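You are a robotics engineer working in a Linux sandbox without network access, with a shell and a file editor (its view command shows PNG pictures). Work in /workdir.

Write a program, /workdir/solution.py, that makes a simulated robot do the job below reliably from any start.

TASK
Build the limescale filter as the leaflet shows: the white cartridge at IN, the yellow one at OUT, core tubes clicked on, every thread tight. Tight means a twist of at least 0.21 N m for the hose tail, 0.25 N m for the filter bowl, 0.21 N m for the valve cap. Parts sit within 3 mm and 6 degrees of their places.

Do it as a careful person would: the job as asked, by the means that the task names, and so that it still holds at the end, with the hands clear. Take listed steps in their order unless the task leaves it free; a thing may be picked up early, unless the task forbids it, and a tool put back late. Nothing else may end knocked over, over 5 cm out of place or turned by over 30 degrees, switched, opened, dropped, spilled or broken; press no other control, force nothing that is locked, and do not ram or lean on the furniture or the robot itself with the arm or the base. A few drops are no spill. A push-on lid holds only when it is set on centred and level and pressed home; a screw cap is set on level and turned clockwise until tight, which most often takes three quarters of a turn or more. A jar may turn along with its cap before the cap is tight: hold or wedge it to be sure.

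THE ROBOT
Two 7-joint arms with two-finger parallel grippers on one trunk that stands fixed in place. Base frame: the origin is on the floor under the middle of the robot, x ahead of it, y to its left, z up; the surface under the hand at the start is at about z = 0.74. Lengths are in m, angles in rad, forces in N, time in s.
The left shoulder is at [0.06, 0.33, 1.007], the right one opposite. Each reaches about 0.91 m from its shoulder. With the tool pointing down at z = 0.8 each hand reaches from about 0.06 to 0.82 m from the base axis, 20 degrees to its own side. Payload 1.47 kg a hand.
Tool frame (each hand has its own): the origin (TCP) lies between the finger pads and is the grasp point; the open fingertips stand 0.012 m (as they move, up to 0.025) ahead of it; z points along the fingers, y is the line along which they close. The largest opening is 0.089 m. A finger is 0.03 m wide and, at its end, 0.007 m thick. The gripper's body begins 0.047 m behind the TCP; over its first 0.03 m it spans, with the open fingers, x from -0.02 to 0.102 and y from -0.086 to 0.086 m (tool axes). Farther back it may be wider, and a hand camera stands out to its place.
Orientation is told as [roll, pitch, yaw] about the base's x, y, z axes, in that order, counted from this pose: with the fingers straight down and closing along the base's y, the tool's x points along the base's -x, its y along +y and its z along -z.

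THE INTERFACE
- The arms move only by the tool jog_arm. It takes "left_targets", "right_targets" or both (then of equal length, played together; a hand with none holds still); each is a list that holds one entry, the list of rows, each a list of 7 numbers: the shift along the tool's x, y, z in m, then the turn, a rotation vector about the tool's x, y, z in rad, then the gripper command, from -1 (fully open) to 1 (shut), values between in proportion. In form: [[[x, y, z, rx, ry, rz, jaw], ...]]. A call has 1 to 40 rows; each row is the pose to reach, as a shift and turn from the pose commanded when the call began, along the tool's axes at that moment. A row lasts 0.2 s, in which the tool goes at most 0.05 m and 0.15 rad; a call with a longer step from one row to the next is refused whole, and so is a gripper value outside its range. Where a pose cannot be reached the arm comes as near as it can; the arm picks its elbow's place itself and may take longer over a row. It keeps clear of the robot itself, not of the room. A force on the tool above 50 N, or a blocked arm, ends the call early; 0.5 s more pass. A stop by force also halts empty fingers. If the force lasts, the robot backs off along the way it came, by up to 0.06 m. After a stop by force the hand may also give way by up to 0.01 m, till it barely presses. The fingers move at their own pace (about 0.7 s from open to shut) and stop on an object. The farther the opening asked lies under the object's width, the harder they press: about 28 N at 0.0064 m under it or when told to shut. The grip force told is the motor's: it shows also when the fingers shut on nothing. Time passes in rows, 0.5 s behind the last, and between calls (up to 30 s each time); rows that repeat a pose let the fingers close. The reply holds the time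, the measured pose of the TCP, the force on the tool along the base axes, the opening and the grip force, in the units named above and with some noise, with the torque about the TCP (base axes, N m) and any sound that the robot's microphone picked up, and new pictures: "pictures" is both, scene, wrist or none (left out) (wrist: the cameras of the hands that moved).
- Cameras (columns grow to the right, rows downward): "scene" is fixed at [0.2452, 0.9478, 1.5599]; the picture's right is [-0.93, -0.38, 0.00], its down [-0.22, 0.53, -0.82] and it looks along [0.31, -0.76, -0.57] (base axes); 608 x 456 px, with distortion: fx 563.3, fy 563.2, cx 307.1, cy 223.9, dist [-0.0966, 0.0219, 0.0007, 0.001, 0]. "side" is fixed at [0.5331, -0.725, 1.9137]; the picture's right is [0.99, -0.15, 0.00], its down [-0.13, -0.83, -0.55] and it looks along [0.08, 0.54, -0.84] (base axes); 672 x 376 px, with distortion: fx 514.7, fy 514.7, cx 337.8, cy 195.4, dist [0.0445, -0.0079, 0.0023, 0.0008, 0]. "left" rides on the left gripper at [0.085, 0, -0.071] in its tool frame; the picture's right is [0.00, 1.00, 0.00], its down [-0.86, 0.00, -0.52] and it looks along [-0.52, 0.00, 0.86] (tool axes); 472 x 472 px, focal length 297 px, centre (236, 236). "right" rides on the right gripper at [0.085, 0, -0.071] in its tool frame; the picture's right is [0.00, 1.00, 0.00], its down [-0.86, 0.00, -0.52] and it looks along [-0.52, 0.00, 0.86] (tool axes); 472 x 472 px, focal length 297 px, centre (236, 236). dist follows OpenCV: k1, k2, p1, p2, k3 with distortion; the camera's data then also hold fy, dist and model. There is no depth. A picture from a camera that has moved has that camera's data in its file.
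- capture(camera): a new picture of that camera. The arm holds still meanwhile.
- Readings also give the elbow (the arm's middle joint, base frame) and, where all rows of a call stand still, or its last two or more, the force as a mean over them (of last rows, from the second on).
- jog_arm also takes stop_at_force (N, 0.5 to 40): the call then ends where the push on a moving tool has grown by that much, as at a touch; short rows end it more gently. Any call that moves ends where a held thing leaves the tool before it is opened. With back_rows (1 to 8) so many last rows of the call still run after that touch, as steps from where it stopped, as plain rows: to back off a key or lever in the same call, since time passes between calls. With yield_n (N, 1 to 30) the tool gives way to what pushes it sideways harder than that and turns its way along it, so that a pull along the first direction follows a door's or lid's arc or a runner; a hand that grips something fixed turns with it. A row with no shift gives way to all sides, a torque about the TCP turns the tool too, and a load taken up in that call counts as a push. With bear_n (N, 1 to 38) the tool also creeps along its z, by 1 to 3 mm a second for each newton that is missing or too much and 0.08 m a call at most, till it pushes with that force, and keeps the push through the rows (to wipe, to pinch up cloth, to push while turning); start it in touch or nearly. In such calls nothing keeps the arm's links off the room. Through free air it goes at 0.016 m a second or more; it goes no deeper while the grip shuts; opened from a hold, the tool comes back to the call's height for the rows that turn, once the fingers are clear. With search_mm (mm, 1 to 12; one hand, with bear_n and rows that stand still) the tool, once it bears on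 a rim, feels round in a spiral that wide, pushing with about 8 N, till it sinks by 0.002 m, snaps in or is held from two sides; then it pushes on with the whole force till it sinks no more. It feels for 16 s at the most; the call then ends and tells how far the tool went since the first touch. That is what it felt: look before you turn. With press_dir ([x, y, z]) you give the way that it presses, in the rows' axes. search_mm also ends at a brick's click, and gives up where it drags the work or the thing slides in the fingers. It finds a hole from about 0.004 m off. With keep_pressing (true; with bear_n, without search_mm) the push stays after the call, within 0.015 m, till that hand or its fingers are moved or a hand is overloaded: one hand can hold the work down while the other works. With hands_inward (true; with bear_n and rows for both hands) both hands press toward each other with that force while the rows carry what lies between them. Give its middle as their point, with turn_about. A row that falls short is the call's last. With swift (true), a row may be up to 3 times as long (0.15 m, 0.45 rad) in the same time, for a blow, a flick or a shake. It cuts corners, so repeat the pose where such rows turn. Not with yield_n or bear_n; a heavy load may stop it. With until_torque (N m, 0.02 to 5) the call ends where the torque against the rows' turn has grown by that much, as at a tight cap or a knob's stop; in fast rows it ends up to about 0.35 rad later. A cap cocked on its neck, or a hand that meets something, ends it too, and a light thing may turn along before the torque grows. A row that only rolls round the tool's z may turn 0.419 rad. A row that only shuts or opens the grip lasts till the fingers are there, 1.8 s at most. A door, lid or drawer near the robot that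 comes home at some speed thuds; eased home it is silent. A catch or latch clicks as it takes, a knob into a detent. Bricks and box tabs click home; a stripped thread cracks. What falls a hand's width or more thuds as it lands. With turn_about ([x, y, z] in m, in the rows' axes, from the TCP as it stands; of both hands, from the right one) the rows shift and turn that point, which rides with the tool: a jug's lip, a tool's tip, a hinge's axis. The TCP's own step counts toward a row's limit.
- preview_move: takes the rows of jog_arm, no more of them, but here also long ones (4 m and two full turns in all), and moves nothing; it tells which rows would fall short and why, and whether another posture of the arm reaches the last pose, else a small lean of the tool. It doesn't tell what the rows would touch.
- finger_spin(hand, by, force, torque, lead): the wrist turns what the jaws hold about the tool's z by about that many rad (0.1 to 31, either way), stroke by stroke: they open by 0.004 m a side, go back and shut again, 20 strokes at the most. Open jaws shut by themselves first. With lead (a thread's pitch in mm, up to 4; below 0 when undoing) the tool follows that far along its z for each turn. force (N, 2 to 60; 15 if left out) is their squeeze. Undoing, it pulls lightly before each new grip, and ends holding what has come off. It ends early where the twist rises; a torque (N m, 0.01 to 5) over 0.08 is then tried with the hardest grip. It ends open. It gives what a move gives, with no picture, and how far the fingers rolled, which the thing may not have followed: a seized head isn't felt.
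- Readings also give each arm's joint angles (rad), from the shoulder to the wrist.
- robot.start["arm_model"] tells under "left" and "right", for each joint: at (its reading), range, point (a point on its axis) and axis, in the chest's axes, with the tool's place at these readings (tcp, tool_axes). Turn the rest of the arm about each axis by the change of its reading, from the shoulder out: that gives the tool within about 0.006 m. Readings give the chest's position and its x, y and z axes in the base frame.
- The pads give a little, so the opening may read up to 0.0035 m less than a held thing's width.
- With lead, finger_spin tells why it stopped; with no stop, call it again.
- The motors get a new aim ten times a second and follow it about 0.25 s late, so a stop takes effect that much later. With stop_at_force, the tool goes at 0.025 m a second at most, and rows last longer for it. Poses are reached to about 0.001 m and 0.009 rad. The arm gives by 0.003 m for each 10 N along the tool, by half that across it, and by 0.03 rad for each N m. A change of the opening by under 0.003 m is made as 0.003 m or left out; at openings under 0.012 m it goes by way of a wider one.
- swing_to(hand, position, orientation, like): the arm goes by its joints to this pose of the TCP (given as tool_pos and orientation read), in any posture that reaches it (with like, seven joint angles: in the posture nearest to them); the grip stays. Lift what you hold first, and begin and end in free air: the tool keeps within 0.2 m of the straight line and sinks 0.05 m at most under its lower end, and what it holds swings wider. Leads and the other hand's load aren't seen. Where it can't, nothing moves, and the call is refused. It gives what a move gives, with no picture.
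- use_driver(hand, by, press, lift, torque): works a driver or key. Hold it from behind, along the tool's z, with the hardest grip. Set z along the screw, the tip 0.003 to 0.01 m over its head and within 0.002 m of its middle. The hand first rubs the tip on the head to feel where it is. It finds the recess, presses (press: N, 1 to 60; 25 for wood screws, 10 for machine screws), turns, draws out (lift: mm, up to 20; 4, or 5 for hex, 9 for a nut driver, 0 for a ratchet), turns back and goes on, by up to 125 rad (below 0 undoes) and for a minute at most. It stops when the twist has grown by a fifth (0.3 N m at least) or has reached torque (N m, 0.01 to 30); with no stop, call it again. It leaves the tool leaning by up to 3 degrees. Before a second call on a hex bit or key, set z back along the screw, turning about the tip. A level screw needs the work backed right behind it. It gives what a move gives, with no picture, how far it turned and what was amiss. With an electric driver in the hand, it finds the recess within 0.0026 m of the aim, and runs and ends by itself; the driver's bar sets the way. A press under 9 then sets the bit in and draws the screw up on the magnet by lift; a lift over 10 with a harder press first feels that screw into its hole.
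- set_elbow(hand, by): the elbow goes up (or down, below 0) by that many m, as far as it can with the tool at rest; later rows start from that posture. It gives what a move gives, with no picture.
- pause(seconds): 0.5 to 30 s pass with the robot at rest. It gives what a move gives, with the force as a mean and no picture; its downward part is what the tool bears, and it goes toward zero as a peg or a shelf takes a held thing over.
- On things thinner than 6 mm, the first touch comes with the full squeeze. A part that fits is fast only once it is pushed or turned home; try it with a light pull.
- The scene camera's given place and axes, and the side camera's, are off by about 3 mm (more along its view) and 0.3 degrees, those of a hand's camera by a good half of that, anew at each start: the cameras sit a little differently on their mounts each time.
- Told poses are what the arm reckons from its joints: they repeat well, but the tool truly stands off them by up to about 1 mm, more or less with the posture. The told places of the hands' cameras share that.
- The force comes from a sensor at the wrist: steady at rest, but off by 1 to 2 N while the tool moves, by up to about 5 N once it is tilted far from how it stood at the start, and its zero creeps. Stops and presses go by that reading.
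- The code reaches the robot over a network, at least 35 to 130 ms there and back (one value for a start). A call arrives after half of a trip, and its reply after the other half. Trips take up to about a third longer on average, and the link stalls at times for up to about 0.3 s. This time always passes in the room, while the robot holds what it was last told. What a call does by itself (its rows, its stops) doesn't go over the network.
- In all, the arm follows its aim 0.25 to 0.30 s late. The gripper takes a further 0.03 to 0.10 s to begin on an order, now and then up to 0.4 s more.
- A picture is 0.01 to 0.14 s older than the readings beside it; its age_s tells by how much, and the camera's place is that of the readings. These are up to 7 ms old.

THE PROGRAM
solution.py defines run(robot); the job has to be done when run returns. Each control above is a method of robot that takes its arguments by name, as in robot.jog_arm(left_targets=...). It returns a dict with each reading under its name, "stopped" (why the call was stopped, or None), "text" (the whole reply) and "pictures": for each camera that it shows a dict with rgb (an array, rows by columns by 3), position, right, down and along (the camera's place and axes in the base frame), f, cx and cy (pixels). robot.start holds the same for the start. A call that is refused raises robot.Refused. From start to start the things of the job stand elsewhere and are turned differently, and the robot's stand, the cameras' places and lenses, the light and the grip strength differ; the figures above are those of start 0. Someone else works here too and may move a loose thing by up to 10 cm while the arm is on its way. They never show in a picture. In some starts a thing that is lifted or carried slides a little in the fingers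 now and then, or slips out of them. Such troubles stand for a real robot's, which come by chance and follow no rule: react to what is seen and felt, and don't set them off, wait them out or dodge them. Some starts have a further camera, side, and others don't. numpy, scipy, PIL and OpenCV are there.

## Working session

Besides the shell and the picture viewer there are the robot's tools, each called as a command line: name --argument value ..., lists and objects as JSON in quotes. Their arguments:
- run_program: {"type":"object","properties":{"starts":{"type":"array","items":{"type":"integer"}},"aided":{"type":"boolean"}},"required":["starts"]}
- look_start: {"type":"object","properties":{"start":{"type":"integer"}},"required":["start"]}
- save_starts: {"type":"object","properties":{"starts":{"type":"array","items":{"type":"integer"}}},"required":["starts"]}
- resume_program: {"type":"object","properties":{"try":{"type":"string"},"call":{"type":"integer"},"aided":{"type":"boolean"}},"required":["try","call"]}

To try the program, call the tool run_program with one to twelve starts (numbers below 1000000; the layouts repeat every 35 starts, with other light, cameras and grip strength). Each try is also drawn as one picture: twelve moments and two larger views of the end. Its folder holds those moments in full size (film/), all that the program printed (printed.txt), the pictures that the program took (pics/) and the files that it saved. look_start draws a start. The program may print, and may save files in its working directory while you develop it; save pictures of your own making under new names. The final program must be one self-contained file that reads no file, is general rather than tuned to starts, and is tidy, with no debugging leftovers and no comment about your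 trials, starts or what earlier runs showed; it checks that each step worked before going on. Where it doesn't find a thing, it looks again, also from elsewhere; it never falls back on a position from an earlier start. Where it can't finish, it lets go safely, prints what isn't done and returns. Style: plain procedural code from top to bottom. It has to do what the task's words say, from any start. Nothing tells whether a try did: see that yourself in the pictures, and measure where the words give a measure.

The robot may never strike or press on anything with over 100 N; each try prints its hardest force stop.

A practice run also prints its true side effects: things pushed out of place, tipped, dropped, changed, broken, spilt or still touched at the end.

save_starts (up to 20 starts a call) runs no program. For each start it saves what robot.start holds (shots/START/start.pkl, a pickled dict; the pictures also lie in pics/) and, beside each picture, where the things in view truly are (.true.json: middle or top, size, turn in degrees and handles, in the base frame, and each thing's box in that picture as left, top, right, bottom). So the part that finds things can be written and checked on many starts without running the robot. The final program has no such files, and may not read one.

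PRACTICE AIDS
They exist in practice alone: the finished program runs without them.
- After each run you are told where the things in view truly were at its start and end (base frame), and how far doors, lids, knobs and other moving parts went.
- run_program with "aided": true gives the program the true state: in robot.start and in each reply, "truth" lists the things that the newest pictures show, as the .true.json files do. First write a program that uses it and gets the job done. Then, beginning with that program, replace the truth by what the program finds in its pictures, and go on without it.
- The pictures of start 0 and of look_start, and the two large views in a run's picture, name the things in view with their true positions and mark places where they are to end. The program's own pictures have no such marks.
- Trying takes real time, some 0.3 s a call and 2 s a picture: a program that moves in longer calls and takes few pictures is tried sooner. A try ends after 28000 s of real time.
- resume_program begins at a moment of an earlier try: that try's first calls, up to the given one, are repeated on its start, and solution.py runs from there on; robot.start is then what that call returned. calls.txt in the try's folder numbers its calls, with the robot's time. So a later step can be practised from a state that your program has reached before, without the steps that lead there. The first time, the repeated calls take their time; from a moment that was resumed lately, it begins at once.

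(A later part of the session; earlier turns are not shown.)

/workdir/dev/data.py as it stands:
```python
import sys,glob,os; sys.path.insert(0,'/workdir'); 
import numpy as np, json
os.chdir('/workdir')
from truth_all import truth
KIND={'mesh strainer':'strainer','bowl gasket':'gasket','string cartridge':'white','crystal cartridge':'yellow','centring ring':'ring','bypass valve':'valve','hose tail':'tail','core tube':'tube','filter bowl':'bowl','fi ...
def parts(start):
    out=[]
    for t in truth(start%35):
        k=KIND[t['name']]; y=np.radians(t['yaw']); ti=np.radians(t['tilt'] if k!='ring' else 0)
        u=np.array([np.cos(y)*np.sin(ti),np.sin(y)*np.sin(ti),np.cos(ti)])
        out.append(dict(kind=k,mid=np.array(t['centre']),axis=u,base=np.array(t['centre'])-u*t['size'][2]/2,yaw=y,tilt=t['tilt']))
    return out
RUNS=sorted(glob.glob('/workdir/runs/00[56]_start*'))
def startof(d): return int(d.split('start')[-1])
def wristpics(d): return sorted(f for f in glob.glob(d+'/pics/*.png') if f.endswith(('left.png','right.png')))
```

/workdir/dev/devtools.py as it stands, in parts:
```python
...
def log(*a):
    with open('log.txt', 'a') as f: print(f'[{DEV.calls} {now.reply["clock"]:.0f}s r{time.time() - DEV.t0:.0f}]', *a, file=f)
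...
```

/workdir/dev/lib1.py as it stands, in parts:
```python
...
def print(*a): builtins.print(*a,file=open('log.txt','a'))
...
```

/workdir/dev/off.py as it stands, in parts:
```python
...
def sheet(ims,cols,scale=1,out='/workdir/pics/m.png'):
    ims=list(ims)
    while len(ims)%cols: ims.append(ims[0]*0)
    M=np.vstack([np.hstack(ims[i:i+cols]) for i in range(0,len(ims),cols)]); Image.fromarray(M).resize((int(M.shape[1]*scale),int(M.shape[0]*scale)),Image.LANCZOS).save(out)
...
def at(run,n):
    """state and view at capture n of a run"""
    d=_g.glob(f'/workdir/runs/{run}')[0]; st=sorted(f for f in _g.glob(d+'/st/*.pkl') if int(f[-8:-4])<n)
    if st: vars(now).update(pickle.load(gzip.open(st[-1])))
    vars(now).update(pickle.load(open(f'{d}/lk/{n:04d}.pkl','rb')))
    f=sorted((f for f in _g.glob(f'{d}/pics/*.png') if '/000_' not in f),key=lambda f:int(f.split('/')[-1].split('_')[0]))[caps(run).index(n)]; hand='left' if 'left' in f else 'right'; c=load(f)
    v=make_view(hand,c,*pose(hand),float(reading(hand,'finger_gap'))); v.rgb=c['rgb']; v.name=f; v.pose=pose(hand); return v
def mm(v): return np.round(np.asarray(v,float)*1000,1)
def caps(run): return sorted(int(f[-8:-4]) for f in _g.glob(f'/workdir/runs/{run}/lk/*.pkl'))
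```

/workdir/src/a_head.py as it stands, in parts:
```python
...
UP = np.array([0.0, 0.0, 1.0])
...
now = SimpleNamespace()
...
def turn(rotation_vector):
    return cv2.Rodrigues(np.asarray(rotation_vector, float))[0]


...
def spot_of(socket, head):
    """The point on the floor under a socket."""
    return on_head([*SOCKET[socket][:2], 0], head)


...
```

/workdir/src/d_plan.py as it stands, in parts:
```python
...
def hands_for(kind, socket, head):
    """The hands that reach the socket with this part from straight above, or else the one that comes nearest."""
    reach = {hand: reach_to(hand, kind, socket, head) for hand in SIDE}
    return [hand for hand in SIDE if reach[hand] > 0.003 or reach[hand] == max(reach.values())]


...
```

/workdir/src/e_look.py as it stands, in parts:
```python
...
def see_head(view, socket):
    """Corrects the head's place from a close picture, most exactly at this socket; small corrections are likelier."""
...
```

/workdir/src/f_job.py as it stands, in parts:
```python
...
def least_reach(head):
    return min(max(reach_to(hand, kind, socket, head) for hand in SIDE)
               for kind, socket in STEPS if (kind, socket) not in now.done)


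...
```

```bash
cd /workdir; sed -n 290,570p src/f_job.py
```

```text
def line_up(hand, socket, in_the_open):
    """Looks where the socket is and, while it hangs in the open, how the part sits in the fingers."""
    view, kind = look(hand), now.held[hand].kind
    if in_the_open:
        see_gasket(view) if kind == 'gasket' else see_slide(view)
    if tilt_of(-now.held[hand].axis) > (0.3 if kind == 'gasket' else 0.06):
        raise Trouble(f'the {kind} has turned in the fingers')
    see_head(view, socket)


def lower_on(hand, kind, socket):
    """Lowers the held part past each rim in turn; after a miss it is drawn back and lined up anew."""
    gates = FITTING[kind].gates
    for gate, stop in zip(gates, [gate + 0.0065 for gate in gates[1:]] + [FITTING[kind].stop]):
        misses = 0
        while not is_in(hand, gate, stop):
            if misses or foot_height(hand) < gate + 0.002:
                if holds_fast(hand):
                    return
                shift(hand, max(gate + 0.008 - foot_height(hand), 0.002) * UP)
            if misses == 3:
                raise Trouble(f'the {kind} does not go on at the {socket}')
            line_up(hand, socket, gate == gates[0])
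            enter(hand, socket, gate, stop)
            misses += 1


def hook_on(hand, poses):
    """Hangs the held gasket round its neck."""
    follow({hand: between(pose(hand), poses[0])})
    nudge(hand, lambda: poses[0][0] - pose(hand)[0], 0.001)
    follow({hand: [step for start, goal in zip(poses, poses[1:]) for step in between(start, goal, 0.003, 0.04)]})
    log('   hooked', mm((poses[-1][0] - pose(hand)[0]) @ pose(hand)[1]), (reading(hand, 'contact_force') @ pose(hand)[1]).round(1))  #D


def set_on(hand, kind, socket):
    """Carries the held part over the socket, lowers it until it rests there and lets go."""
    axes, now.clicked = hover(hand, now.held[hand], socket), False
    if kind == 'gasket':
        line_up(hand, socket, True)
        hook_on(hand, descent(now.held[hand], socket, axes))
    else:
        lower_on(hand, kind, socket)
    if kind == 'tube':
        click_on(hand, socket)
    release(hand, grip_width(kind) + 0.01)
    now.fitted.append((kind, socket))


def click_on(hand, socket):
    """Presses the tube onto its pin until it clicks; between tries the fingers let it right itself."""
    for force in 20, 26, 30:
        stay(hand, 8, bear_n=force)
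        log('   press', force, extra(now.reply), mm(foot_height(hand) - BLOCK))  #D
        ease_off(hand)
        log('   eased', reading(hand, 'contact_force'))  #D
        if now.clicked:
            return
        release(hand, open_width('tube'))
        see_head(look(hand), socket)
        centre_on(hand, 'tube', socket, FITTING['tube'].stop)
        set_opening(hand, 0)
        now.held[hand] = straight_hold('tube')
    if not holds_fast(hand):
        raise Trouble('the tube does not click on')


def settle_gasket(hand, socket):
    """Makes sure that the gasket lies flat round its neck.

    If it does not, it is pressed with a finger on either side, and rubbed about if it lies on the rim.
    """
    opening = 2 * SOCKET[socket][2] + 0.0034
    tips, low = tip_length(opening), 0
    yaw, _ = yaw_and_lean(pose(hand)[1])
    for roll in np.array([0, 0, 1.4, 0.7]) * -SIDE[hand] * np.sign(reading(hand, 'joint angles')[6]):
        shift(hand, (0.822 + tips - pose(hand)[0][2]) * UP)
        now.opening[hand] = opening
        follow({hand: between(pose(hand), (spot_of(socket, now.head) + (0.818 + tips) * UP, tool_axes(yaw + roll)))})
        view = look(hand)
        see_head(view, socket)
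        if low == 3 or shows_seated(view, 'gasket', socket):
            return
        nudge(hand, lambda: spot_of(socket, now.head) + (0.818 + tips) * UP - pose(hand)[0], 0.0006)
        feel(hand, -0.037 * UP, 4)
        log('   gasket tips', mm(pose(hand)[0][2] - tips), reading(hand, 'finger_gap'), now.reply['stopped'] is not None)  #D
        low += pose(hand)[0][2] - tips < BLOCK + LENGTH['gasket'] + 0.0012
        if pose(hand)[0][2] - tips > BLOCK + 0.012:
            stay(hand, 2, bear_n=4, search_mm=3)
            log('   rubbed', mm(pose(hand)[0] - tips * UP - spot_of(socket, now.head)), reading(hand, 'contact_force'), extra(now.reply))  #D
    raise Trouble(f'the gasket does not go down the {socket}')


def idle_twist(hand):
    """What the torque about the upright reads with nothing to turn."""
    command('pause', seconds=1)
    return reading(hand, 'torque')[2]


def centre_on(hand, kind, socket, foot, roll=0):
    """Puts the open hand, rolled by that much, upright around a screwed part whose foot is at this height."""
    point = spot_of(socket, now.head) + (foot + FITTING[kind].tips + tip_length(grip_width(kind))) * UP
    yaw = yaw_and_lean(pose(hand)[1])[0]
    follow({hand: between(pose(hand), (point, tool_axes(yaw + roll)), 0.01)})
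    nudge(hand, lambda: point - pose(hand)[0], 0.0005)


def tighten(hand, kind):
    """Turns on in small steps, pressing so that the head stays put; tells whether the thread is tight.

    The fingers may slip round the corners of a nut, so that the twist comes and goes.
    """
    zero, felt, most = idle_twist(hand), 0.0, 0.0
    set_opening(hand, 0)
    stay(hand, 4, bear_n=10)
    trace = []  #D
    for _ in range(30):
        jog({hand: [[0, 0, 0, 0, 0, 0.04, 1]]})
        before, felt = felt, reading(hand, 'torque')[2] - zero
        most = max(most, (before + felt) / 2)
        trace.append('%.2f' % felt)  #D
        if most > 1.4 * THREAD[kind][1]:
            break
    log('   tighten', 'zero %.3f' % zero, *trace, reading(hand, 'contact_force'), 'z', mm(pose(hand)[0][2]))  #D
    ease_off(hand)
    log('   eased', reading(hand, 'contact_force'))  #D
    set_opening(hand, grip_width(kind) + 0.01)
    return most > 1.2 * THREAD[kind][1]


def spin(hand, kind, way):
    """Spins the part down its thread (way 1) or up it (-1) until that ends; returns how far the fingers rolled."""
    rolled = 0.0
    while rolled < 28:
        answer = command('finger_spin', hand=hand, by=way * (30 - rolled), force=15 if way > 0 else 30,
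                         torque=0.12 if way > 0 else 0.6, lead=way * THREAD[kind][0])
        log('   spin', extra(answer), 'z', mm(pose(hand)[0][2]), reading(hand, 'finger_gap'), reading(hand, 'joint angles')[6])  #D
        rolled += max(abs(answer['fingers rolled']), 0 if answer['stopped'] else 2)
        if answer['stopped']:
            break
    now.opening[hand] = grip_width(kind) + 0.01
    return rolled


def screw_on(hand, kind, socket):
    """Runs the thread down and tightens it; a part that jams early or never grips is taken off again."""
    fitting, rolled = FITTING[kind], 0.0
    centre_on(hand, kind, socket, fitting.stop)
    for _ in range(2):
        rolled += spin(hand, kind, 1)
        if not 12 < rolled < 28:
            break
        room = np.pi + SIDE[hand] * reading(hand, 'joint angles')[6]
        centre_on(hand, kind, socket, fitting.seat, max(1.8 - room, 0))
        if tighten(hand, kind):
            return
    centre_on(hand, kind, socket, fitting.stop)
    spin(hand, kind, -1)
    set_opening(hand, 0)
    if holds_fast(hand):
        release(hand, grip_width(kind) + 0.01)
    else:
        now.held[hand] = straight_hold(kind)
        now.fitted.remove((kind, socket))
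    raise Trouble(f'the {kind} at the {socket} does not come tight')


def fit(kind, socket):
    """One step of the leaflet, or what is left of it."""
    bring_head_near()
    if (kind, socket) in now.fitted:
        hand = max(SIDE, key=lambda hand: reach_to(hand, kind, socket, now.head))
        now.opening[hand] = open_width(kind)
        hover(hand, straight_hold(kind), socket)
        see_head(look(hand), socket)
    else:
        hand = fetch(kind, socket)
        set_on(hand, kind, socket)
    if kind == 'gasket':
        return settle_gasket(hand, socket)
    if kind in THREAD:
        screw_on(hand, kind, socket)
    top = max(FITTING[kind].seat + LENGTH[kind], SOCKET[socket][4])
    shift(hand, (top + 0.04 - pose(hand)[0][2]) * UP)
    view = look(hand)
    see_head(view, socket)
    if kind in THREAD or shows_seated(view, kind, socket):
        return
    if not any(shows_seated(view, kind, socket) for view in views_around(hand, spot_of(socket, now.head), 0.97)):
        now.fitted.remove((kind, socket))
        forget(seated(kind, socket), f'is not to be seen at the {socket}')


# ---------------------------------------------------------------- the job


def clear_hands(thorough):
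    """Lifts both hands clear, and sets down what one of them still holds."""
    for hand in SIDE:
        if now.held[hand] and abs(reading(hand, 'finger_gap') - widths(now.held[hand])[0]) > 0.005:
            now.lost_at, now.held[hand] = pose(hand)[0], None
        lift(hand, min(0.9, pose(hand)[0][2] + 0.08))
    for hand in SIDE:
        if thorough:
            straighten(hand)
    for hand in SIDE:
        if now.held[hand]:
            put_down(hand, list(SIDE))
            lose(now.loose[-1])


def persist(action, *arguments):
    """Does the action; after a trouble it clears up, looks again and starts the action anew."""
    tangled = False
    for attempt in range(8):
        try:
            if attempt:
                clear_hands(thorough=tangled or attempt > 1)
            if attempt and action is not survey:
                if not now.head_known:
                    survey()
                find_missing()
            log('=====', action.__name__, *arguments); dump()  #D
            return action(*arguments)
        except Trouble as trouble:
            print(f'Trouble: {trouble}.')
            tangled = isinstance(trouble, ArmTrouble)
            log('TROUBLE', trouble); count_trouble()  #D
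    raise Trouble('the same step went wrong again and again')


def set_down_anywhere(hand):
    """Lowers the held part just as it is held, in the middle of the widest bare stretch of the table."""
    room = ndimage.distance_transform_edt((now.bare > 0) & (height_map() < TABLE + 0.001))
    spot = CORNER + CELL * np.array(np.unravel_index(room.argmax(), GRID))
    lift(hand, 0.97)
    shift(hand, np.append(spot - pose(hand)[0][:2], 0))
    if feel(hand, (TABLE - pose(hand)[0][2]) * UP, 3):
        release(hand, widths(now.held[hand])[1])


def let_go():
    """Leaves both hands empty and at their sides."""
    for attempt in range(4):
        try:
            for hand in SIDE:
                if attempt > 1 and now.held[hand]:
                    set_down_anywhere(hand)
            clear_hands(thorough=attempt > 0)
            for hand in SIDE:
                park(hand)
            return
        except Trouble as trouble:
            print(f'Trouble: {trouble}.')


def run(robot):
    vars(now).update(
        robot=robot, reply=robot.start, opening=dict.fromkeys(SIDE, WIDEST), held=dict.fromkeys(SIDE),
        mount_error={hand: np.zeros(6) for hand in SIDE}, balance={hand: np.ones(3, np.float32) for hand in SIDE},
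        floor=np.full(GRID, TABLE), clutter=np.full(GRID, 0.14), head=np.zeros(3), head_known=False,
        origin=np.zeros(3), loose=[], fitted=[], done=[], phantoms=[], blocked=[], first_views=[], lost_at=None,
        last_put=None, sweeps=0, clicked=False)
    begin_dev()  #D
    try:
        persist(survey)
        if missing_kinds():
            persist(find_missing)
        persist(stand_bowls_up)
        for step in STEPS:
            if step in now.done: continue  #D
            persist(fit, *step)
            now.done.append(step)
    except Trouble as trouble:
        print(f'Stopped: {trouble}.')
    let_go()
    undone = [f'{kind} at the {socket}' for kind, socket in STEPS if (kind, socket) not in now.done]
    print(f'Not done: {", ".join(undone)}.' if undone else 'The filter is built.')
```

```bash
cd /workdir; cat dev/devtools.py; cat dev/off.py | head -80; cat dev/t72.py; cat dev/t52.py
```

```text
# ================================================================ dev only
import os, pickle, json, time, traceback
from PIL import Image
DEV = SimpleNamespace(calls=0, troubles=0, n=0, truth=[], t0=time.time())
def mm(v): return np.round(np.asarray(v, float) * 1000, 1)
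def log(*a):
    with open('log.txt', 'a') as f: print(f'[{DEV.calls} {now.reply["clock"]:.0f}s r{time.time() - DEV.t0:.0f}]', *a, file=f)
def extra(r):
    return ' | '.join(l for l in r['text'].split('\n') if not l.startswith(('clock', 'left_', 'right_', 'chest', 'truth', 'left joints allow', 'right joints allow')))[:260]
def describe(p):
    t = np.degrees(tilt_of(p.axis))
    return f"{p.kind[:3]}({p.middle[0]*1000:.1f},{p.middle[1]*1000:.1f},{p.middle[2]*1000:.1f}" + (f" t{t:.0f} y{np.degrees(np.arctan2(p.axis[1], p.axis[0])):.0f}" if t > 2 else '') + (f" m{p.merit:.2f}" if hasattr(p, 'merit') else '') + ')'
def overlay(view, parts, head=None):
    os.makedirs('ov', exist_ok=True); z = 2
    im = cv2.resize((255 * (np.clip(view.image, 0, 255) / 255) ** 0.8).astype(np.uint8), None, fx=z, fy=z, interpolation=cv2.INTER_CUBIC)
    sets = [part_outline(p, view) for p in parts] + ([head_outline(head, view)] if head is not None else [])
    for (q, _, w), col in zip(sets[::-1], [(255, 0, 255), (0, 255, 255), (255, 255, 0)]):
        for a in q[(w > 0) & is_free(view, q)]: cv2.circle(im, tuple(((a + 0.25) * z * 16).round().astype(int)), 14, col, -1, cv2.LINE_AA, 4)
    DEV.n += 1; Image.fromarray(im[::-1, ::-1]).save(f'ov/{DEV.calls:04d}_{DEV.n % 10}.jpg', quality=88)
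def state():
    s = {k: v for k, v in vars(now).items() if k not in ('robot', 'candidates', 'ends', 'first_views')}
    s['reply'] = {k: v for k, v in now.reply.items() if k != 'pictures'}
    return s
def dump():
    os.makedirs('st', exist_ok=True); import gzip
    pickle.dump(state(), gzip.open(f'st/{DEV.calls:04d}.pkl', 'wb', 1))
class Stop(BaseException): pass
def count_trouble():
    DEV.troubles += 1
    if DEV.troubles >= OPT.get('troubles', 99): raise Stop()
class Counted:
    def __init__(s, robot): s.r = robot; s.Refused = robot.Refused; s.start = robot.start
    def __getattr__(s, name):
        def call(**kw):
            if name == 'capture':
                os.makedirs('lk', exist_ok=True)
                pickle.dump({k: v for k, v in state().items() if k not in ('floor', 'clutter', 'bare', 'area', 'inland')}, open(f'lk/{DEV.calls + 1:04d}.pkl', 'wb'))
            DEV.calls += 1
            try: r = getattr(s.r, name)(**kw)
            except s.Refused as e:
                DEV.calls -= 1; log('REFUSED', name, e); raise
            tr = r.get('truth') or []
            DEV.truth += [t for t in (tr.get('things', []) if isinstance(tr, dict) else tr) if isinstance(t, dict)]
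            if name == 'preview_move':
                if 'fall short' in r['text']: log('   preview', r['text'][:200])
            elif 'heard' in r.get('text', '') or (r.get('stopped') and 'as much as was asked' not in r['stopped'] and name == 'jog_arm'): log('   NOTE', extra(r))
            if r.get('clock', 0) > OPT.get('until', 1e9) or time.time() - DEV.t0 > OPT.get('real', 1e9): raise Stop()
            return r
        return call
OPT = json.load(open('/workdir/dev/options.json'))
def opt(name, default=None):
    return OPT.get('by', {}).get(os.getcwd().split('start')[-1], {}).get(name, OPT.get(name, default))
def begin_dev():
    now.robot = Counted(now.robot); start = os.getcwd().split('start')[-1]
    if now.reply['clock'] > 0:
        import gzip
        s = pickle.load(gzip.open(opt('state'))); DEV.calls = int(opt('state').split('/')[-1][:4]); s.pop('reply'); vars(now).update(s); DEV.resumed = 1
    globals()['MOST_PULL'] = opt('pull', MOST_PULL)
    if 'steps' in OPT: DEV.last = OPT['steps']
_run, _fit, _screw = run, fit, screw_on
def screw_on(hand, kind, socket):
    if kind not in opt('nothreads', []): _screw(hand, kind, socket)
def fit(kind, socket):
    if len(now.done) >= opt('steps', 99): raise Stop()
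    if kind not in opt('only', [kind]): return
    return _fit(kind, socket)
_stand, _set_on = stand_bowls_up, set_on
NAMES = {'strainer': 'mesh strainer', 'gasket': 'bowl gasket', 'white cartridge': 'string cartridge', 'yellow cartridge': 'crystal cartridge', 'ring': 'centring ring', 'valve': 'bypass valve', 'tail': 'hose tail', 'tube': 'core tube', 'bowl': 'filter bowl', 'cap': 'valve cap'}
def drop_test():
    start = int(os.getcwd().split('start')[-1]); rng = np.random.default_rng(start); kinds = list(SHAPE); done = 0
    for i in range(10):
        if done >= opt('drops'): break
        kind = opt('kinds', kinds)[(start * 3 + i) % len(opt('kinds', kinds))]
        parts = [p for p in now.loose if p.kind == kind and not hasattr(p, 'skip') and (upright(p) or kind in ('tail', 'cap'))]
        if not parts: continue
        part = parts[rng.integers(len(parts))]; sockets = [s for k, s in STEPS if k == kind]; socket = sockets[rng.integers(len(sockets))]
        users = hands_for(kind, socket, now.head) or [nearest_hand(spot_of(socket, now.head))]
        try:
            hand = upright(part) and take(part, users, True) or take(part, users, False)
            if not hand: continue
            held = now.held[hand]; spot = spot_of(socket, now.head); axes = pose(hand)[1]
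            axes = wound(hand, spot, winding(hand, pose(hand)[0], yaw_and_lean(axes)[0]))[1]
            goal = descent(straight_hold(kind), socket, axes)[0]; path = way(hand, pose(hand), goal)
            far = np.array([np.linalg.norm((p - goal[0])[:2]) for p, _ in path]); limit = rng.uniform(0.005, 0.10) if rng.random() < opt('near', 0.7) else rng.uniform(0.05, far[0])
            if opt('beside'):
                loc = np.array([((p - now.head * [1, 1, 0]) @ turn(now.head[2] * UP))[:2] for p, _ in path]); far = np.linalg.norm(loc - np.clip(loc, BLOCK_SIDES[::2], BLOCK_SIDES[1::2]), axis=1); limit = rng.uniform(0.045, 0.07)
            cut = int(np.argmax(far < limit)); path = path[:min(cut + 2, len(path))]
            if len(path) > 22: follow({hand: path[:-10]}); path = path[-10:]
            rows = rows_for(hand, path)
            rows.append(list(rows[-1]))
            for row in rows[-1 - int(rng.random() < 0.3):]: row[6] = max(-1.0, 1 - 2 * (grip_width(kind) + 0.012) / WIDEST)
            now.held[hand] = None; now.opening[hand] = grip_width(kind) + 0.012; jog({hand: rows}); stay(hand, 3); done += 1
            now.lost_at = pose(hand)[0]; log('DROP', kind, 'from', mm(pose(hand)[0]), 'socket', socket, 'off', round(limit * 1000)); clear_hands(False); DEV.truth = []; dump()
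            others = [p for p in now.loose]; find_missing()
            seen = [t for t in DEV.truth if t['name'] == NAMES[kind]]
            seen = [t for t in seen if not any(np.linalg.norm(np.array(t['centre']) - p.middle) < 0.012 for p in others if p.kind == kind)]
            got = [p for p in now.loose if p.kind == kind and not any(p is q for q in others)]
            t = seen[-1] if seen else None
            if t: c = np.array(t['centre']); local = (c - [*now.head[:2], 0]) @ turn(now.head[2] * UP)
            log('RESULT', kind, 'true', (mm(c), 'on head', mm(local), {k: v for k, v in t.items() if 'tilt' in k or 'turn' in k or 'yaw' in k or 'lean' in k}) if t else None, 'got', [describe(p) for p in got], 'err', mm(np.linalg.norm(got[0].middle - c)) if got and t else None)
            if not got:
                p = new_part(kind, c if t else [0.21, 0, 0.75]); p.skip = True; now.loose.append(p)
            elif opt('regrip') == 2:
                part = got[0]
                for k in range(5):
                    if upright(part) or (kind in EITHER_WAY_UP and tilt_of(-part.axis) < 0.06): break
                    try:
                        move_to_table(part, list(SIDE))
                    except Trouble as trouble:
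                        log('TROUBLE', trouble); clear_hands(isinstance(trouble, ArmTrouble)); find_missing()
                    new = [p for p in now.loose if p.kind == kind and not any(p is q for q in others)]
                    if not new: break
                    part = min(new, key=upright)
                log('STOOD', kind, k, describe(part))
            elif opt('regrip') and np.abs(((got[0].middle - [*now.head[:2], 0]) @ turn(now.head[2] * UP))[:2] / [0.17, 0.085]).max() < 1:
                move_to_table(got[0], list(SIDE)); log('REGRIPPED', kind)
        except Trouble as trouble:
            log('TROUBLE', trouble)
            try: clear_hands(False); find_missing()
            except Trouble as trouble: log('TROUBLE', trouble)
    raise Stop()
def stand_bowls_up():
    if 'bowl' in opt('only', ['bowl']): _stand()
    if opt('drops'): drop_test()
def set_on(hand, kind, socket):
    if kind == 'gasket' and opt('miss'):
        a = np.random.uniform(0, 6.3); d = opt('miss') * np.array([np.cos(a), np.sin(a), 0]); log('MISS', mm(d)); now.held[hand].middle += d
    _set_on(hand, kind, socket)
_grips, _move = grips, move_to_table
def grips(part, hands, straight):
    G = _grips(part, hands, straight)
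    if opt('ends') and part is not now.last_put and part.kind != 'bowl': return [g for g in G if by_ends(g[3])] or G
    return G
def move_to_table(part, users):
    if opt('slide'): log('SLID', slide_head_from(part), mm(pulled()))
    return _move(part, users)
_survey = survey
def survey():
    if not now.head_known or not vars(DEV).pop('resumed', 0): _survey()
_stay = stay
def stay(hand, rows, **options):
    if opt('weak') and options.get('bear_n') == 20: options['bear_n'] = 3
    return _stay(hand, rows, **options)
def run(robot):
    try: _run(robot)
    except Stop: log('STOPPED by dev limit')
    except Exception: log(traceback.format_exc()); raise
    log('END real %.0f' % (time.time() - DEV.t0))
import sys,time; sys.path.insert(0,'/workdir/dev')
from data import *; from vis0 import load; from PIL import Image
import glob as _g
SRC=''.join(l if not l.rstrip().endswith('#D') or 'now.candidates' in l or 'part.merit =' in l or 'now.ends' in l else '\n' for f in sorted(_g.glob('/workdir/src/*.py')) for l in open(f))
exec(compile(SRC,'sol','exec'))
CT=np.array([0.085,0,-0.071]); CA=np.array([[0,1,0],[-0.857,0,-0.515],[-0.515,0,0.857]]).T
def reset():
    now.mount_error={h:np.zeros(6) for h in SIDE}; now.balance={h:np.ones(3,np.float32) for h in SIDE}
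def oview(f,gap=0.089):
    c=load(f); A=np.column_stack([c['right'],c['down'],c['along']]); R=A@CA.T
    v=make_view('left' if 'left' in f else 'right',c,c['position']-R@CT,R,gap); v.name=f; v.rgb=c['rgb']; return v
COL=dict(table=(0,70,0),mat=(50,50,50),grey=(130,130,130),white=(255,255,255),glass=(0,200,220),red=(255,0,0),warm=(255,170,0),green=(0,255,0),blue=(0,0,255))
def paint(v):
    o=np.zeros((472,472,3),np.float32)
    for k,c in COL.items(): o=o*(1-v.tint[k][...,None])+v.tint[k][...,None]*np.array(c)
    o[v.free==0]=o[v.free==0]*0.5+np.array([100,0,100])
    return np.clip(o,0,255).astype(np.uint8)
def sheet(ims,cols,scale=1,out='/workdir/pics/m.png'):
    ims=list(ims)
    while len(ims)%cols: ims.append(ims[0]*0)
    M=np.vstack([np.hstack(ims[i:i+cols]) for i in range(0,len(ims),cols)]); Image.fromarray(M).resize((int(M.shape[1]*scale),int(M.shape[0]*scale)),Image.LANCZOS).save(out)
NM={'white':'white cartridge','yellow':'yellow cartridge'}
def crop(v,parts,size=150,tint=False,pad=1.5):
    p=parts[0]; uv=project(v,rims(p)).reshape(-1,2); m=(uv.min(0)+uv.max(0))/2; h=(uv.max(0)-uv.min(0)).max()/2*pad+4; z=size/2/h
    M=np.array([[-z,0,size/2+z*m[0]],[0,-z,size/2+z*m[1]]])
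    im=cv2.warpAffine(paint(v) if tint else (255*(v.rgb/255.)**0.75).astype(np.uint8),M,(size,size),flags=cv2.INTER_CUBIC)
    for p,col in zip(parts,[(255,0,255),(0,255,255),(255,255,0)]):
        q,_,w=part_outline(p,v)
        for a in q[w>0]@M[:,:2].T+M[:,2]: cv2.circle(im,tuple((a*16).round().astype(int)),9,col,-1,cv2.LINE_AA,4)
    return im
def best_views(p,V,n):
    W=[v for v in V if likeness(p,[v])[1]>0.5]; W.sort(key=lambda v:np.linalg.norm(v.eye-p.middle)); return (W+V)[:n]
def setup(s):
    d=[d for d in RUNS if startof(d)==s][0]; reset(); V=[oview(f) for f in wristpics(d)]; S=V[:10]
    head=search_head(S)
    for h in SIDE: now.head,_=fit_mount(head,[v for v in V if v.hand==h])
    now.candidates=[]; map_ground(S,[]); hide(V,head_solids(now.head))
    return V,S,[new_part(NM.get(t['kind'],t['kind']),t['mid'],t['axis']) for t in parts(s) if t['kind']!='head']
import pickle,gzip
def at(run,n):
    """state and view at capture n of a run"""
    d=_g.glob(f'/workdir/runs/{run}')[0]; st=sorted(f for f in _g.glob(d+'/st/*.pkl') if int(f[-8:-4])<n)
    if st: vars(now).update(pickle.load(gzip.open(st[-1])))
    vars(now).update(pickle.load(open(f'{d}/lk/{n:04d}.pkl','rb')))
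    f=sorted((f for f in _g.glob(f'{d}/pics/*.png') if '/000_' not in f),key=lambda f:int(f.split('/')[-1].split('_')[0]))[caps(run).index(n)]; hand='left' if 'left' in f else 'right'; c=load(f)
    v=make_view(hand,c,*pose(hand),float(reading(hand,'finger_gap'))); v.rgb=c['rgb']; v.name=f; v.pose=pose(hand); return v
def mm(v): return np.round(np.asarray(v,float)*1000,1)
def caps(run): return sorted(int(f[-8:-4]) for f in _g.glob(f'/workdir/runs/{run}/lk/*.pkl'))
import pickle,numpy as np
G0=pickle.load(open('/tmp/t68.pkl','rb')); R=pickle.load(open('/tmp/t70.pkl','rb'))
nz=lambda x: 0 if np.isnan(x) else x
def rule(idx,lam,ref):
    def f(G,p):
        c=G[0][0] if ref else p
        return max([G[i] for i in idx],key=lambda g:g[2]-lam*np.linalg.norm(g[0]-c))
    return f
for name,idx in ('8',range(8)),('1+7',[0,1,*range(8,15)]),('all',range(15)):
  for ref in 0,1:
    for lam in 20,35,50:
        f=rule(idx,lam,ref); s=f'{name} ref{ref} {lam}: '
        e=np.array([np.linalg.norm(f(B,p)[0]-max(A,key=lambda g:g[2]+0.5*nz(g[3]))[0])*1000 for _,_,p,A,B,_ in G0]); s+=f'gas {e.mean():.2f} {(e>1.5).sum()} {e.max():.1f}'
        for kinds in (['valve','strainer'],['cap','tail'],['white cartridge','yellow cartridge','ring'],['bowl']):
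            e=np.array([np.linalg.norm(f(B,p)[0]-f(A,f(B,p)[0])[0])*1000 for _,k,p,A,B,_,_ in R if k in kinds]); s+=f' | {kinds[0][:3]} {e.mean():.2f} {(e>1.5).sum()} {e.max():.1f}'
        print(s)
from off import *
import sys, glob as _g, re
for d in sorted(_g.glob('/workdir/runs/03[012]_*'))[int(sys.argv[1])::2]:
    L=open(d+'/log.txt').read(); out=[]; worst=(99,None)
    for m in re.finditer(r'\[(\d+) .*===== fit (.*) (IN|OUT|valve) (port|neck)',L):
        n,kind,socket=int(m.group(1)),m.group(2),m.group(3)+' '+m.group(4)
        vars(now).update(pickle.load(gzip.open(f'{d}/st/{n:04d}.pkl')))
        if (kind,socket) in now.fitted: continue
        users=hands_for(kind,socket,now.head)
        if not users:
            out.append(f'[pull {len(head_grips())}]'); continue
        side = np.sign(spot_of(socket, now.head)[1] - now.head[1])
        parts=[p for p in now.loose if p.kind==kind]
        if not parts: continue
        part=max(parts,key=lambda p:side*p.middle[1])
        G=grips(part,users,True) if upright(part) else []
        if not G:
            G2=(grips(part,list(SIDE),True) if upright(part) else []) or grips(part,list(SIDE),False)
            if not G2: out.append(f'NOGRIP {kind} {n}')
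        now.loose=[p for p in now.loose if p is not part]
        maps,gap=clearance_maps(),grip_width(kind)+0.01; held=straight_hold(kind)
        for hand in ([G[0][1]] if G else users):
            M=[]
            for yaw in np.arange(32)*np.pi/16:
                first,*_,last=descent(held,socket,tool_axes(yaw))
                M.append(min(ease_of(hand,first[0],first[1],gap,maps,0.007),ease_of(hand,last[0]+(0.006 if kind=='gasket' else 0.001)*UP,last[1],gap,maps,0)))
            c=int(np.isfinite(M).sum())
            if c<6: out.append(f'{kind}@{socket} {hand} {c} {max(M):.1f}')
    print(d[-12:],int(d.split('start')[-1])%35,out,flush=True)
```

```bash
cd /workdir/dev; cat > t73.py <<'EOF'
from off import *
import glob as _g, re, time
for run in ['034_*374','034_*382','034_*364']:
    d=_g.glob('/workdir/runs/'+run)[0]
    L=open(d+'/log.txt').read()
    C=caps(run)
    heads=[int(m.group(1)) for m in re.finditer(r'\[(\d+) [^\]]*\]\s+head [\d.]+',L)]
    fits=[(int(m.group(1)),m.group(3)+' '+m.group(4)) for m in re.finditer(r'\[(\d+) .*===== fit (.*) (IN|OUT|valve) (port|neck)',L)]
    for n in [n for n in heads if n in C][2::9]:
        v=at(run,n); now.origin=now.head*[1,1,0]
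        s=[s for k,s in fits if k<n]
        if not s: continue
        h=now.head.copy(); t=time.time(); see_head(v,s[-1]); print(run,n,s[-1],mm(spot_of(s[-1],now.head)-spot_of(s[-1],h)),'%.2fs'%(time.time()-t), mm(least_reach(now.head)), hands_for('tail','IN port',now.head))
EOF
python3 t73.py; cd ..; ls runs | tail -15; grep -n 'reach\|pulled\|TROUBLE' runs/034_*374/log.txt | head -20
```

```text
034_*374 83 valve port [-0.3  0.   0. ] 0.07s 1.4 ['right']
034_*374 193 valve port [1.2 0.5 0. ] 0.06s 0.5 ['right']
034_*374 434 OUT neck [0.4 0.7 0. ] 0.06s 1.0 ['right']
034_*374 556 IN neck [-1.  -0.3  0. ] 0.06s 2.1 ['right']
034_*382 80 valve port [-0.2 -0.4  0. ] 0.07s 9.5 ['right']
034_*382 210 IN port [ 0.3 -0.1  0. ] 0.05s 36.1 ['right']
034_*382 320 IN neck [-0.3  0.   0. ] 0.06s 36.3 ['right']
034_*382 381 OUT neck [-0.5 -0.8  0. ] 0.06s 36.0 ['right']
034_*382 455 IN neck [ 1.3 -2.3  0. ] 0.06s 35.2 ['right']
034_*382 572 IN neck [-0.7 -0.5  0. ] 0.05s 36.6 ['right']
034_*364 118 IN port [ 0.4 -0.4  0. ] 0.06s 29.6 ['left']
034_*364 304 OUT port [-0.   0.9  0. ] 0.06s 30.2 ['left']
034_*364 384 IN neck [0.1 3.3 0. ] 0.06s 31.0 ['left']
034_*364 512 IN neck [-0.3  0.3  0. ] 0.05s 30.4 ['left']
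033_start338
033_start339
033_start347
034_start352
034_start353
034_start355
034_start356
034_start357
034_start364
034_start371
034_start373
034_start374
034_start377
034_start378
034_start382
17:[60 130s r344]    reach -37.5 [0. 0. 0.]
19:[69 152s r396] pulled left valve port [ 2.27 -0.18 -0.15] [-42.  18.   0.] [-38.   18.8   0.6] None [ 6.3 -2.3  1. ]
21:[72 155s r403]    reach 1.2 [-37.5  18.    0. ]
32:[91 177s r451]    reach 1.4 [-37.5  18.    0. ]
43:[112 205s r511]    reach 0.9 [-37.5  18.    0. ]
45:[121 223s r544] pulled left valve port [ 1.75 -0.16 -0.03] [-4.5  0.   0. ] [-0.6 -0.1  0.1] None [ 7.  -1.5  0.8]
47:[124 226s r553]    reach 1.2 [-37.4  17.8   0. ]
59:[142 246s r607]    reach 1.7 [-37.4  17.8   0. ]
74:[193 391s r1720]    reach 0.5 [-37.4  17.8   0. ]
76:[200 408s r1755] pulled left OUT neck [ 1.29  0.   -0.  ] [-4.6  0.2  0. ] [-1.3  0.  -0.1] None [ 7.  -1.1  0.8]
78:[203 411s r1765]    reach 1.8 [-38.7  18.6   0. ]
94:[254 559s r2225]    reach 2.0 [-38.7  18.6   0. ]
102:[267 603s r2305] TROUBLE the part slipped out of the fingers
105:[278 623s r2347]    reach 2.0 [-38.7  18.6   0. ]
112:[292 662s r2416]    reach 2.0 [-38.7  18.6   0. ]
119:[307 702s r2494]    reach 2.0 [-38.7  18.6   0. ]
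124:[317 724s r2526] TROUBLE the part slipped out of the fingers
132:[353 791s r2658]    reach 2.0 [-38.7  18.6   0. ]
145:[394 917s r3048]    reach 2.2 [-38.7  18.6   0. ]
154:[411 950s r3123]    reach 2.2 [-38.7  18.6   0. ]
```

```bash
cd /workdir; grep -n 'DROP\|RESULT\|TROUBLE\|STOOD\|grip \|SLID\|pulled\|again' runs/034_start352/log.txt | cut -c1-230 | head -70
```

```text
7:[34 44s r226] grip bow(779.6,-282.7,770.7 t98 y46 m1.02) right merit 2.24 [ 777.6 -284.7  781.6] [-2.34  0.19 -0.18] [ 0.   0.  11.3] [0.92 0.   0.38]
8:[36 77s r233]    again bow(779.6,-282.7,770.7 t98 y46 m1.02) -> bow(780.2,-283.2,770.6 t99 y46) 1.19
12:[47 98s r281]    again bow(455.9,-476.6,767.5 t90 y-112) -> bow(459.9,-477.5,767.5 t91 y-113) 1.18
13:[48 98s r290] grip bow(459.9,-477.5,767.5 t91 y-113) right merit 4.90 [ 457.4 -483.4  778. ] [ 1.17  0.5  -0.21] [ 0.   0.  12.3] [ 0.87  0.   -0.5 ]
14:[50 103s r297]    again bow(459.9,-477.5,767.5 t91 y-113) -> bow(461.3,-475.5,767.3 t92 y-113) 1.07
18:[61 124s r342]    again bow(408.9,-413.2,779.5) -> bow(410.1,-413.8,779.6) 1.04
19:[64 133s r357] grip val(428.7,-23.7,752.0 m0.93) left merit 3.00 [428.7 -23.6 778.9] [ 1.71 -0.    0.  ] [ 0.   0.  26.9] [-0. -0. -1.]
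20:[66 138s r366]    again val(428.7,-23.7,752.0 m0.93) -> val(425.8,-25.6,751.9) 1.13
22:[72 148s r384] DROP valve from [592.8 -17.8 857. ] socket valve port off 64
25:[92 175s r433] RESULT valve true None got ['val(601.6,-14.4,762.6 t3 y-176 m1.01)'] err None
26:[92 175s r433] STOOD valve 0 val(601.6,-14.4,762.6 t3 y-176 m1.01)
27:[93 175s r435] grip tub(556.8,-232.3,784.2 m1.24) right merit 3.00 [ 556.8 -232.3  816.6] [ 1.98 -0.   -0.  ] [ 0.   0.  32.5] [-0. -0. -1.]
28:[96 186s r449]    again tub(556.8,-232.3,784.2 m1.24) -> tub(556.6,-233.0,784.2) 1.28
30:[103 198s r471] DROP tube from [ 607.  -151.6  900.7] socket OUT neck off 61
33:[112 208s r495] RESULT tube true None got ['tub(594.8,-178.2,784.4 m1.34)'] err None
34:[112 208s r495] STOOD tube 0 tub(594.8,-178.2,784.4 m1.34)
35:[114 213s r503] grip str(518.9,79.2,758.3 m0.82) left merit 2.60 [518.9  79.2 785.8] [1.37 0.   0.  ] [ 0.   0.  27.5] [-0. -0. -1.]
36:[116 217s r510]    again str(518.9,79.2,758.3 m0.82) -> str(517.3,78.0,758.2) 0.96
38:[122 227s r528] DROP strainer from [621.7  94.2 858.6] socket IN port off 50
52:[197 409s r1747] RESULT strainer true None got [] err None
53:[200 425s r1773] grip val(601.6,-14.4,762.6 t3 y-176 m1.01) left merit 3.72 [588.6 -15.3 778.5] [-3.07  0.01 -0.18] [10.   0.  17.9] [ 0.13  0.   -0.99]
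54:[202 430s r1783]    again val(601.6,-14.4,762.6 t3 y-176 m1.01) -> val(601.8,-13.8,762.6 t3 y-176) 0.79
55:[205 437s r1797] TROUBLE the valve was met too early
57:[218 468s r1853] grip tub(554.2,197.7,784.5 m1.10) left merit 3.00 [554.3 197.7 817. ] [-3.06 -0.    0.  ] [ 0.   0.  32.5] [-0. -0. -1.]
58:[220 472s r1864]    again tub(554.2,197.7,784.5 m1.10) -> tub(555.2,197.8,784.5) 1.3
61:[226 486s r1889] DROP tube from [588.5 142.8 903.8] socket IN neck off 67
63:[235 497s r1915] RESULT tube true None got ['tub(592.6,139.1,784.3 m1.32)'] err None
64:[235 497s r1915] STOOD tube 0 tub(592.6,139.1,784.3 m1.32)
65:[236 497s r1923] grip str(409.1,17.8,751.6 m0.89) left merit 3.00 [409.1  17.8 779.1] [ 1.55 -0.    0.  ] [ 0.   0.  27.5] [-0. -0. -1.]
66:[238 507s r1932]    again str(409.1,17.8,751.6 m0.89) -> str(405.9,16.1,751.5) 1.09
68:[245 520s r1956] DROP strainer from [620.8  88.6 859.5] socket IN port off 49
81:[306 684s r2280] RESULT strainer true None got ['str(578.4,77.2,754.7 t90 y-165 m1.04)'] err None
82:[308 708s r2308] grip str(578.4,77.2,754.7 t90 y-165 m1.04) left merit 2.13 [570.   75.  776.2] [ 0.27  0.07 -0.25] [-3.  0. 23.] [ 0.97  0.   -0.26]
83:[310 713s r2315]    again str(578.4,77.2,754.7 t90 y-165 m1.04) -> str(576.2,76.3,754.7 t87 y-164) 0.67
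87:[321 741s r2372]    again str(407.3,96.7,751.5) -> str(405.3,94.6,751.5) 1.23
88:[321 741s r2372] STOOD strainer 1 str(405.3,94.6,751.5)
```

```bash
cd /workdir; grep -n 'DROP\|RESULT\|TROUBLE\|STOOD\|grip \|SLID\|pulled\|again' runs/034_start355/log.txt | cut -c1-230 | head -70
```

```text
10:[45 93s r258] SLID False [0. 0. 0.]
11:[47 102s r284] grip bow(723.9,-174.2,773.4 t91 y-104 m1.14) right merit 4.86 [ 722.3 -180.3  783.9] [ 1.32  0.52 -0.13] [ 0.   0.  12.3] [ 0.87  0.   -0.5 ]
12:[50 111s r298]    again bow(723.9,-174.2,773.4 t91 y-104 m1.14) -> bow(724.4,-172.8,773.4 t91 y-104) 1.08
16:[60 132s r349]    again bow(392.9,37.2,779.5) -> bow(392.1,36.5,779.5) 1.13
17:[60 132s r349] SLID False [0. 0. 0.]
19:[64 146s r372] grip bow(718.6,277.2,773.2 t91 y-173 m0.92) left merit 3.89 [698.3 274.6 785.4] [-3.02  0.05 -0.4 ] [14.   0.  19.3] [-0.92  0.   -0.38]
20:[66 150s r381]    again bow(718.6,277.2,773.2 t91 y-173 m0.92) -> bow(719.9,287.8,773.1 t96 y-175) 0.76
21:[67 150s r385] grip bow(719.9,287.8,773.1 t96 y-175 m0.92) left merit 3.39 [697.5 285.8 787.5] [-3.05  0.04 -0.49] [13.   0.  23.3] [-0.92  0.   -0.38]
22:[69 153s r388]    again bow(719.9,287.8,773.1 t96 y-175 m0.92) -> bow(716.8,293.0,774.2 t94 y-170) 1.15
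23:[70 153s r391] grip bow(716.8,293.0,774.2 t94 y-170 m0.92) left merit 3.22 [696.  289.2 787.4] [-2.96  0.08 -0.46] [13.   0.  21.3] [-0.92  0.   -0.38]
24:[72 157s r394]    again bow(716.8,293.0,774.2 t94 y-170 m0.92) -> bow(716.3,292.7,774.5 t93 y-170) 1.17
28:[83 177s r439]    again bow(487.6,535.6,779.5) -> bow(489.3,534.2,779.5) 0.92
29:[84 177s r440] grip str(492.0,16.9,759.3 m0.83) left merit 2.60 [492.   16.9 786.8] [-1.97  0.   -0.  ] [ 0.   0.  27.5] [-0. -0. -1.]
30:[86 182s r448]    again str(492.0,16.9,759.3 m0.83) -> str(493.5,18.0,758.5) 1.02
32:[92 192s r463] DROP strainer from [598.  115.  853.1] socket IN port off 56
37:[127 242s r584] RESULT strainer true None got [] err None
38:[129 262s r608] grip val(540.9,35.0,759.0 m1.03) right merit 3.00 [540.9  35.  785.9] [-0.68  0.   -0.  ] [ 0.   0.  26.9] [-0. -0. -1.]
39:[131 267s r617]    again val(540.9,35.0,759.0 m1.03) -> val(539.9,34.9,759.0) 1.0
41:[138 278s r636] DROP valve from [604.   60.3 858.3] socket valve port off 47
43:[149 297s r1449] RESULT valve true None got ['val(611.3,61.3,763.0 t2 y-150 m1.01)'] err None
44:[149 297s r1449] STOOD valve 0 val(611.3,61.3,763.0 t2 y-150 m1.01)
45:[150 297s r1457] grip str(497.0,55.3,758.4 m0.75) left merit 3.00 [497.   55.3 785.9] [2.88 0.   0.  ] [ 0.   0.  27.5] [-0. -0. -1.]
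46:[152 305s r1464]    again str(497.0,55.3,758.4 m0.75) -> str(497.8,54.8,758.4) 0.93
48:[158 319s r1488] DROP strainer from [615.9 142.7 855.5] socket IN port off 49
60:[206 460s r1812] RESULT strainer true None got ['str(589.5,194.9,755.0 t91 y-57 m1.12)'] err None
61:[206 460s r1812] SLID False [0. 0. 0.]
62:[208 482s r1844] grip str(589.5,194.9,755.0 t91 y-57 m1.12) left merit 1.42 [586.  200.4 774.2] [2.14 0.02 0.01] [ 7.  0. 19.] [ 1.  0. -0.]
63:[210 486s r1851]    again str(589.5,194.9,755.0 t91 y-57 m1.12) -> str(589.4,194.6,755.0 t87 y-59) 1.02
67:[221 509s r1902]    again str(407.3,-268.1,748.0 t90 y-157) -> str(409.2,-268.8,748.0 t86 y-157) 1.12
68:[221 509s r1902] SLID False [0. 0. 0.]
69:[222 509s r1905] grip str(409.2,-268.8,748.0 t86 y-157) left merit 3.75 [ 402.5 -271.7  769. ] [ 0.4   0.08 -0.18] [-3.  0. 22.] [ 0.97  0.   -0.26]
70:[224 514s r1912]    again str(409.2,-268.8,748.0 t86 y-157) -> str(409.0,-268.9,748.0 t87 y-158) 0.89
74:[236 546s r1979]    again str(405.5,-158.9,751.5) -> str(403.1,-160.4,751.5) 1.28
75:[236 546s r1979] STOOD strainer 2 str(403.1,-160.4,751.5)
76:[237 546s r1989] grip val(611.3,61.3,763.0 t2 y-150 m1.01) left merit 3.41 [597.4  61.9 780. ] [ 3.07  0.01 -0.16] [11.   0.  18.9] [ 0.13  0.   -0.99]
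77:[239 557s r2000]    again val(611.3,61.3,763.0 t2 y-150 m1.01) -> val(612.8,61.4,763.0 t2 y-150) 0.65
78:[242 562s r2013] TROUBLE the valve was met too early
94:[322 769s r2386] grip str(403.1,-160.4,751.5) left merit 3.00 [ 403.1 -160.4  779. ] [-3.1  0.  -0. ] [ 0.   0.  27.5] [-0. -0. -1.]
95:[324 775s r2395]    again str(403.1,-160.4,751.5) -> str(404.4,-160.3,751.5) 1.04
97:[330 788s r2416] DROP strainer from [624.1 -60.7 858. ] socket OUT port off 52
109:[396 942s r2694] RESULT strainer true None got ['str(736.4,-106.2,755.0 t90 y89 m1.06)'] err None
110:[396 942s r2694] SLID False [0. 0. 0.]
111:[397 942s r2710] grip str(736.4,-106.2,755.0 t90 y89 m1.06) right merit 1.87 [ 736.3 -109.8  776.8] [-1.59  0.26 -0.01] [-2.  0. 22.] [0.97 0.   0.26]
112:[399 960s r2721]    again str(736.4,-106.2,755.0 t90 y89 m1.06) -> str(737.4,-106.8,755.0 t87 y91) 0.97
116:[410 983s r2767]    again str(409.2,-155.4,748.0 t90 y-67) -> str(401.0,-159.5,748.0 t91 y-67) 1.03
117:[410 983s r2767] SLID False [0. 0. 0.]
119:[412 986s r2771] grip str(401.0,-159.5,748.0 t91 y-67) right merit 3.52 [ 408.1 -176.3  766.4] [-1.17  0.97  0.41] [-7.  0. 25.] [-0.5   0.   -0.87]
121:[416 995s r2785]    again str(401.0,-159.5,748.0 t91 y-67) -> str(400.8,-158.2,748.0 t91 y-68) 1.09
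125:[427 1017s r2826]    again str(408.2,-155.6,751.5) -> str(406.7,-156.1,751.4) 0.97
126:[427 1017s r2826] STOOD strainer 2 str(406.7,-156.1,751.4)
127:[430 1026s r2840] grip val(611.2,61.4,763.2 t3 y-175 m1.03) left merit 3.34 [596.9  62.8 780.9] [ 3.04 -0.01 -0.17] [11.   0.  19.9] [ 0.13  0.   -0.99]
128:[432 1030s r2847]    again val(611.2,61.4,763.2 t3 y-175 m1.03) -> val(613.1,61.1,763.1 t3 y-175) 0.63
129:[435 1036s r2857] TROUBLE the valve was met too early
145:[498 1154s r3095] grip str(406.7,-156.1,751.4) left merit 3.00 [ 406.7 -156.1  778.9] [2.37 0.   0.  ] [ 0.   0.  27.5] [-0. -0. -1.]
146:[500 1170s r3106]    again str(406.7,-156.1,751.4) -> str(409.4,-155.7,751.4) 1.05
148:[506 1183s r3126] DROP strainer from [594.1 -74.8 858.4] socket OUT port off 65
156:[559 1298s r3341] TROUBLE the right hand did not get where it was sent
```

```bash
cd /workdir; sed -n '200,207p' runs/034_start352/calls.txt | cut -c1-300; ls runs/034_start352/ov | head -40; cd dev; cat > t74.py <<'EOF'
from off import *
ims=[]
for run,n in (('034_start352',202),('034_start355',239)):
    v=at(run,n); p=[p for p in now.loose if p.kind=='valve'][0]
    print(run, mm((p.middle-now.head*[1,1,0])@turn(now.head[2]*UP)), now.head)
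    ims.append(v.rgb[::-1,::-1])
sheet(ims,2,1.5)
EOF
python3 t74.py
```

```text
200 425.1 s preview_move
201 430.0 s jog_arm
202 430.3 s capture
203 433.2 s jog_arm
204 435.8 s jog_arm
205 437.1 s jog_arm
206 438.6 s jog_arm
207 443.2 s jog_arm
0036_1.jpg
0047_2.jpg
0050_3.jpg
0061_4.jpg
0066_5.jpg
0096_6.jpg
0116_7.jpg
0202_8.jpg
0220_9.jpg
0238_0.jpg
0310_1.jpg
0321_2.jpg
034_start352 [ -3.2 -55.  762.6] [ 0.65665122 -0.01756934  4.71248246]
034_start355 [ 13.7 -53.5 763. ] [0.66583873 0.07022755 4.62298359]
```

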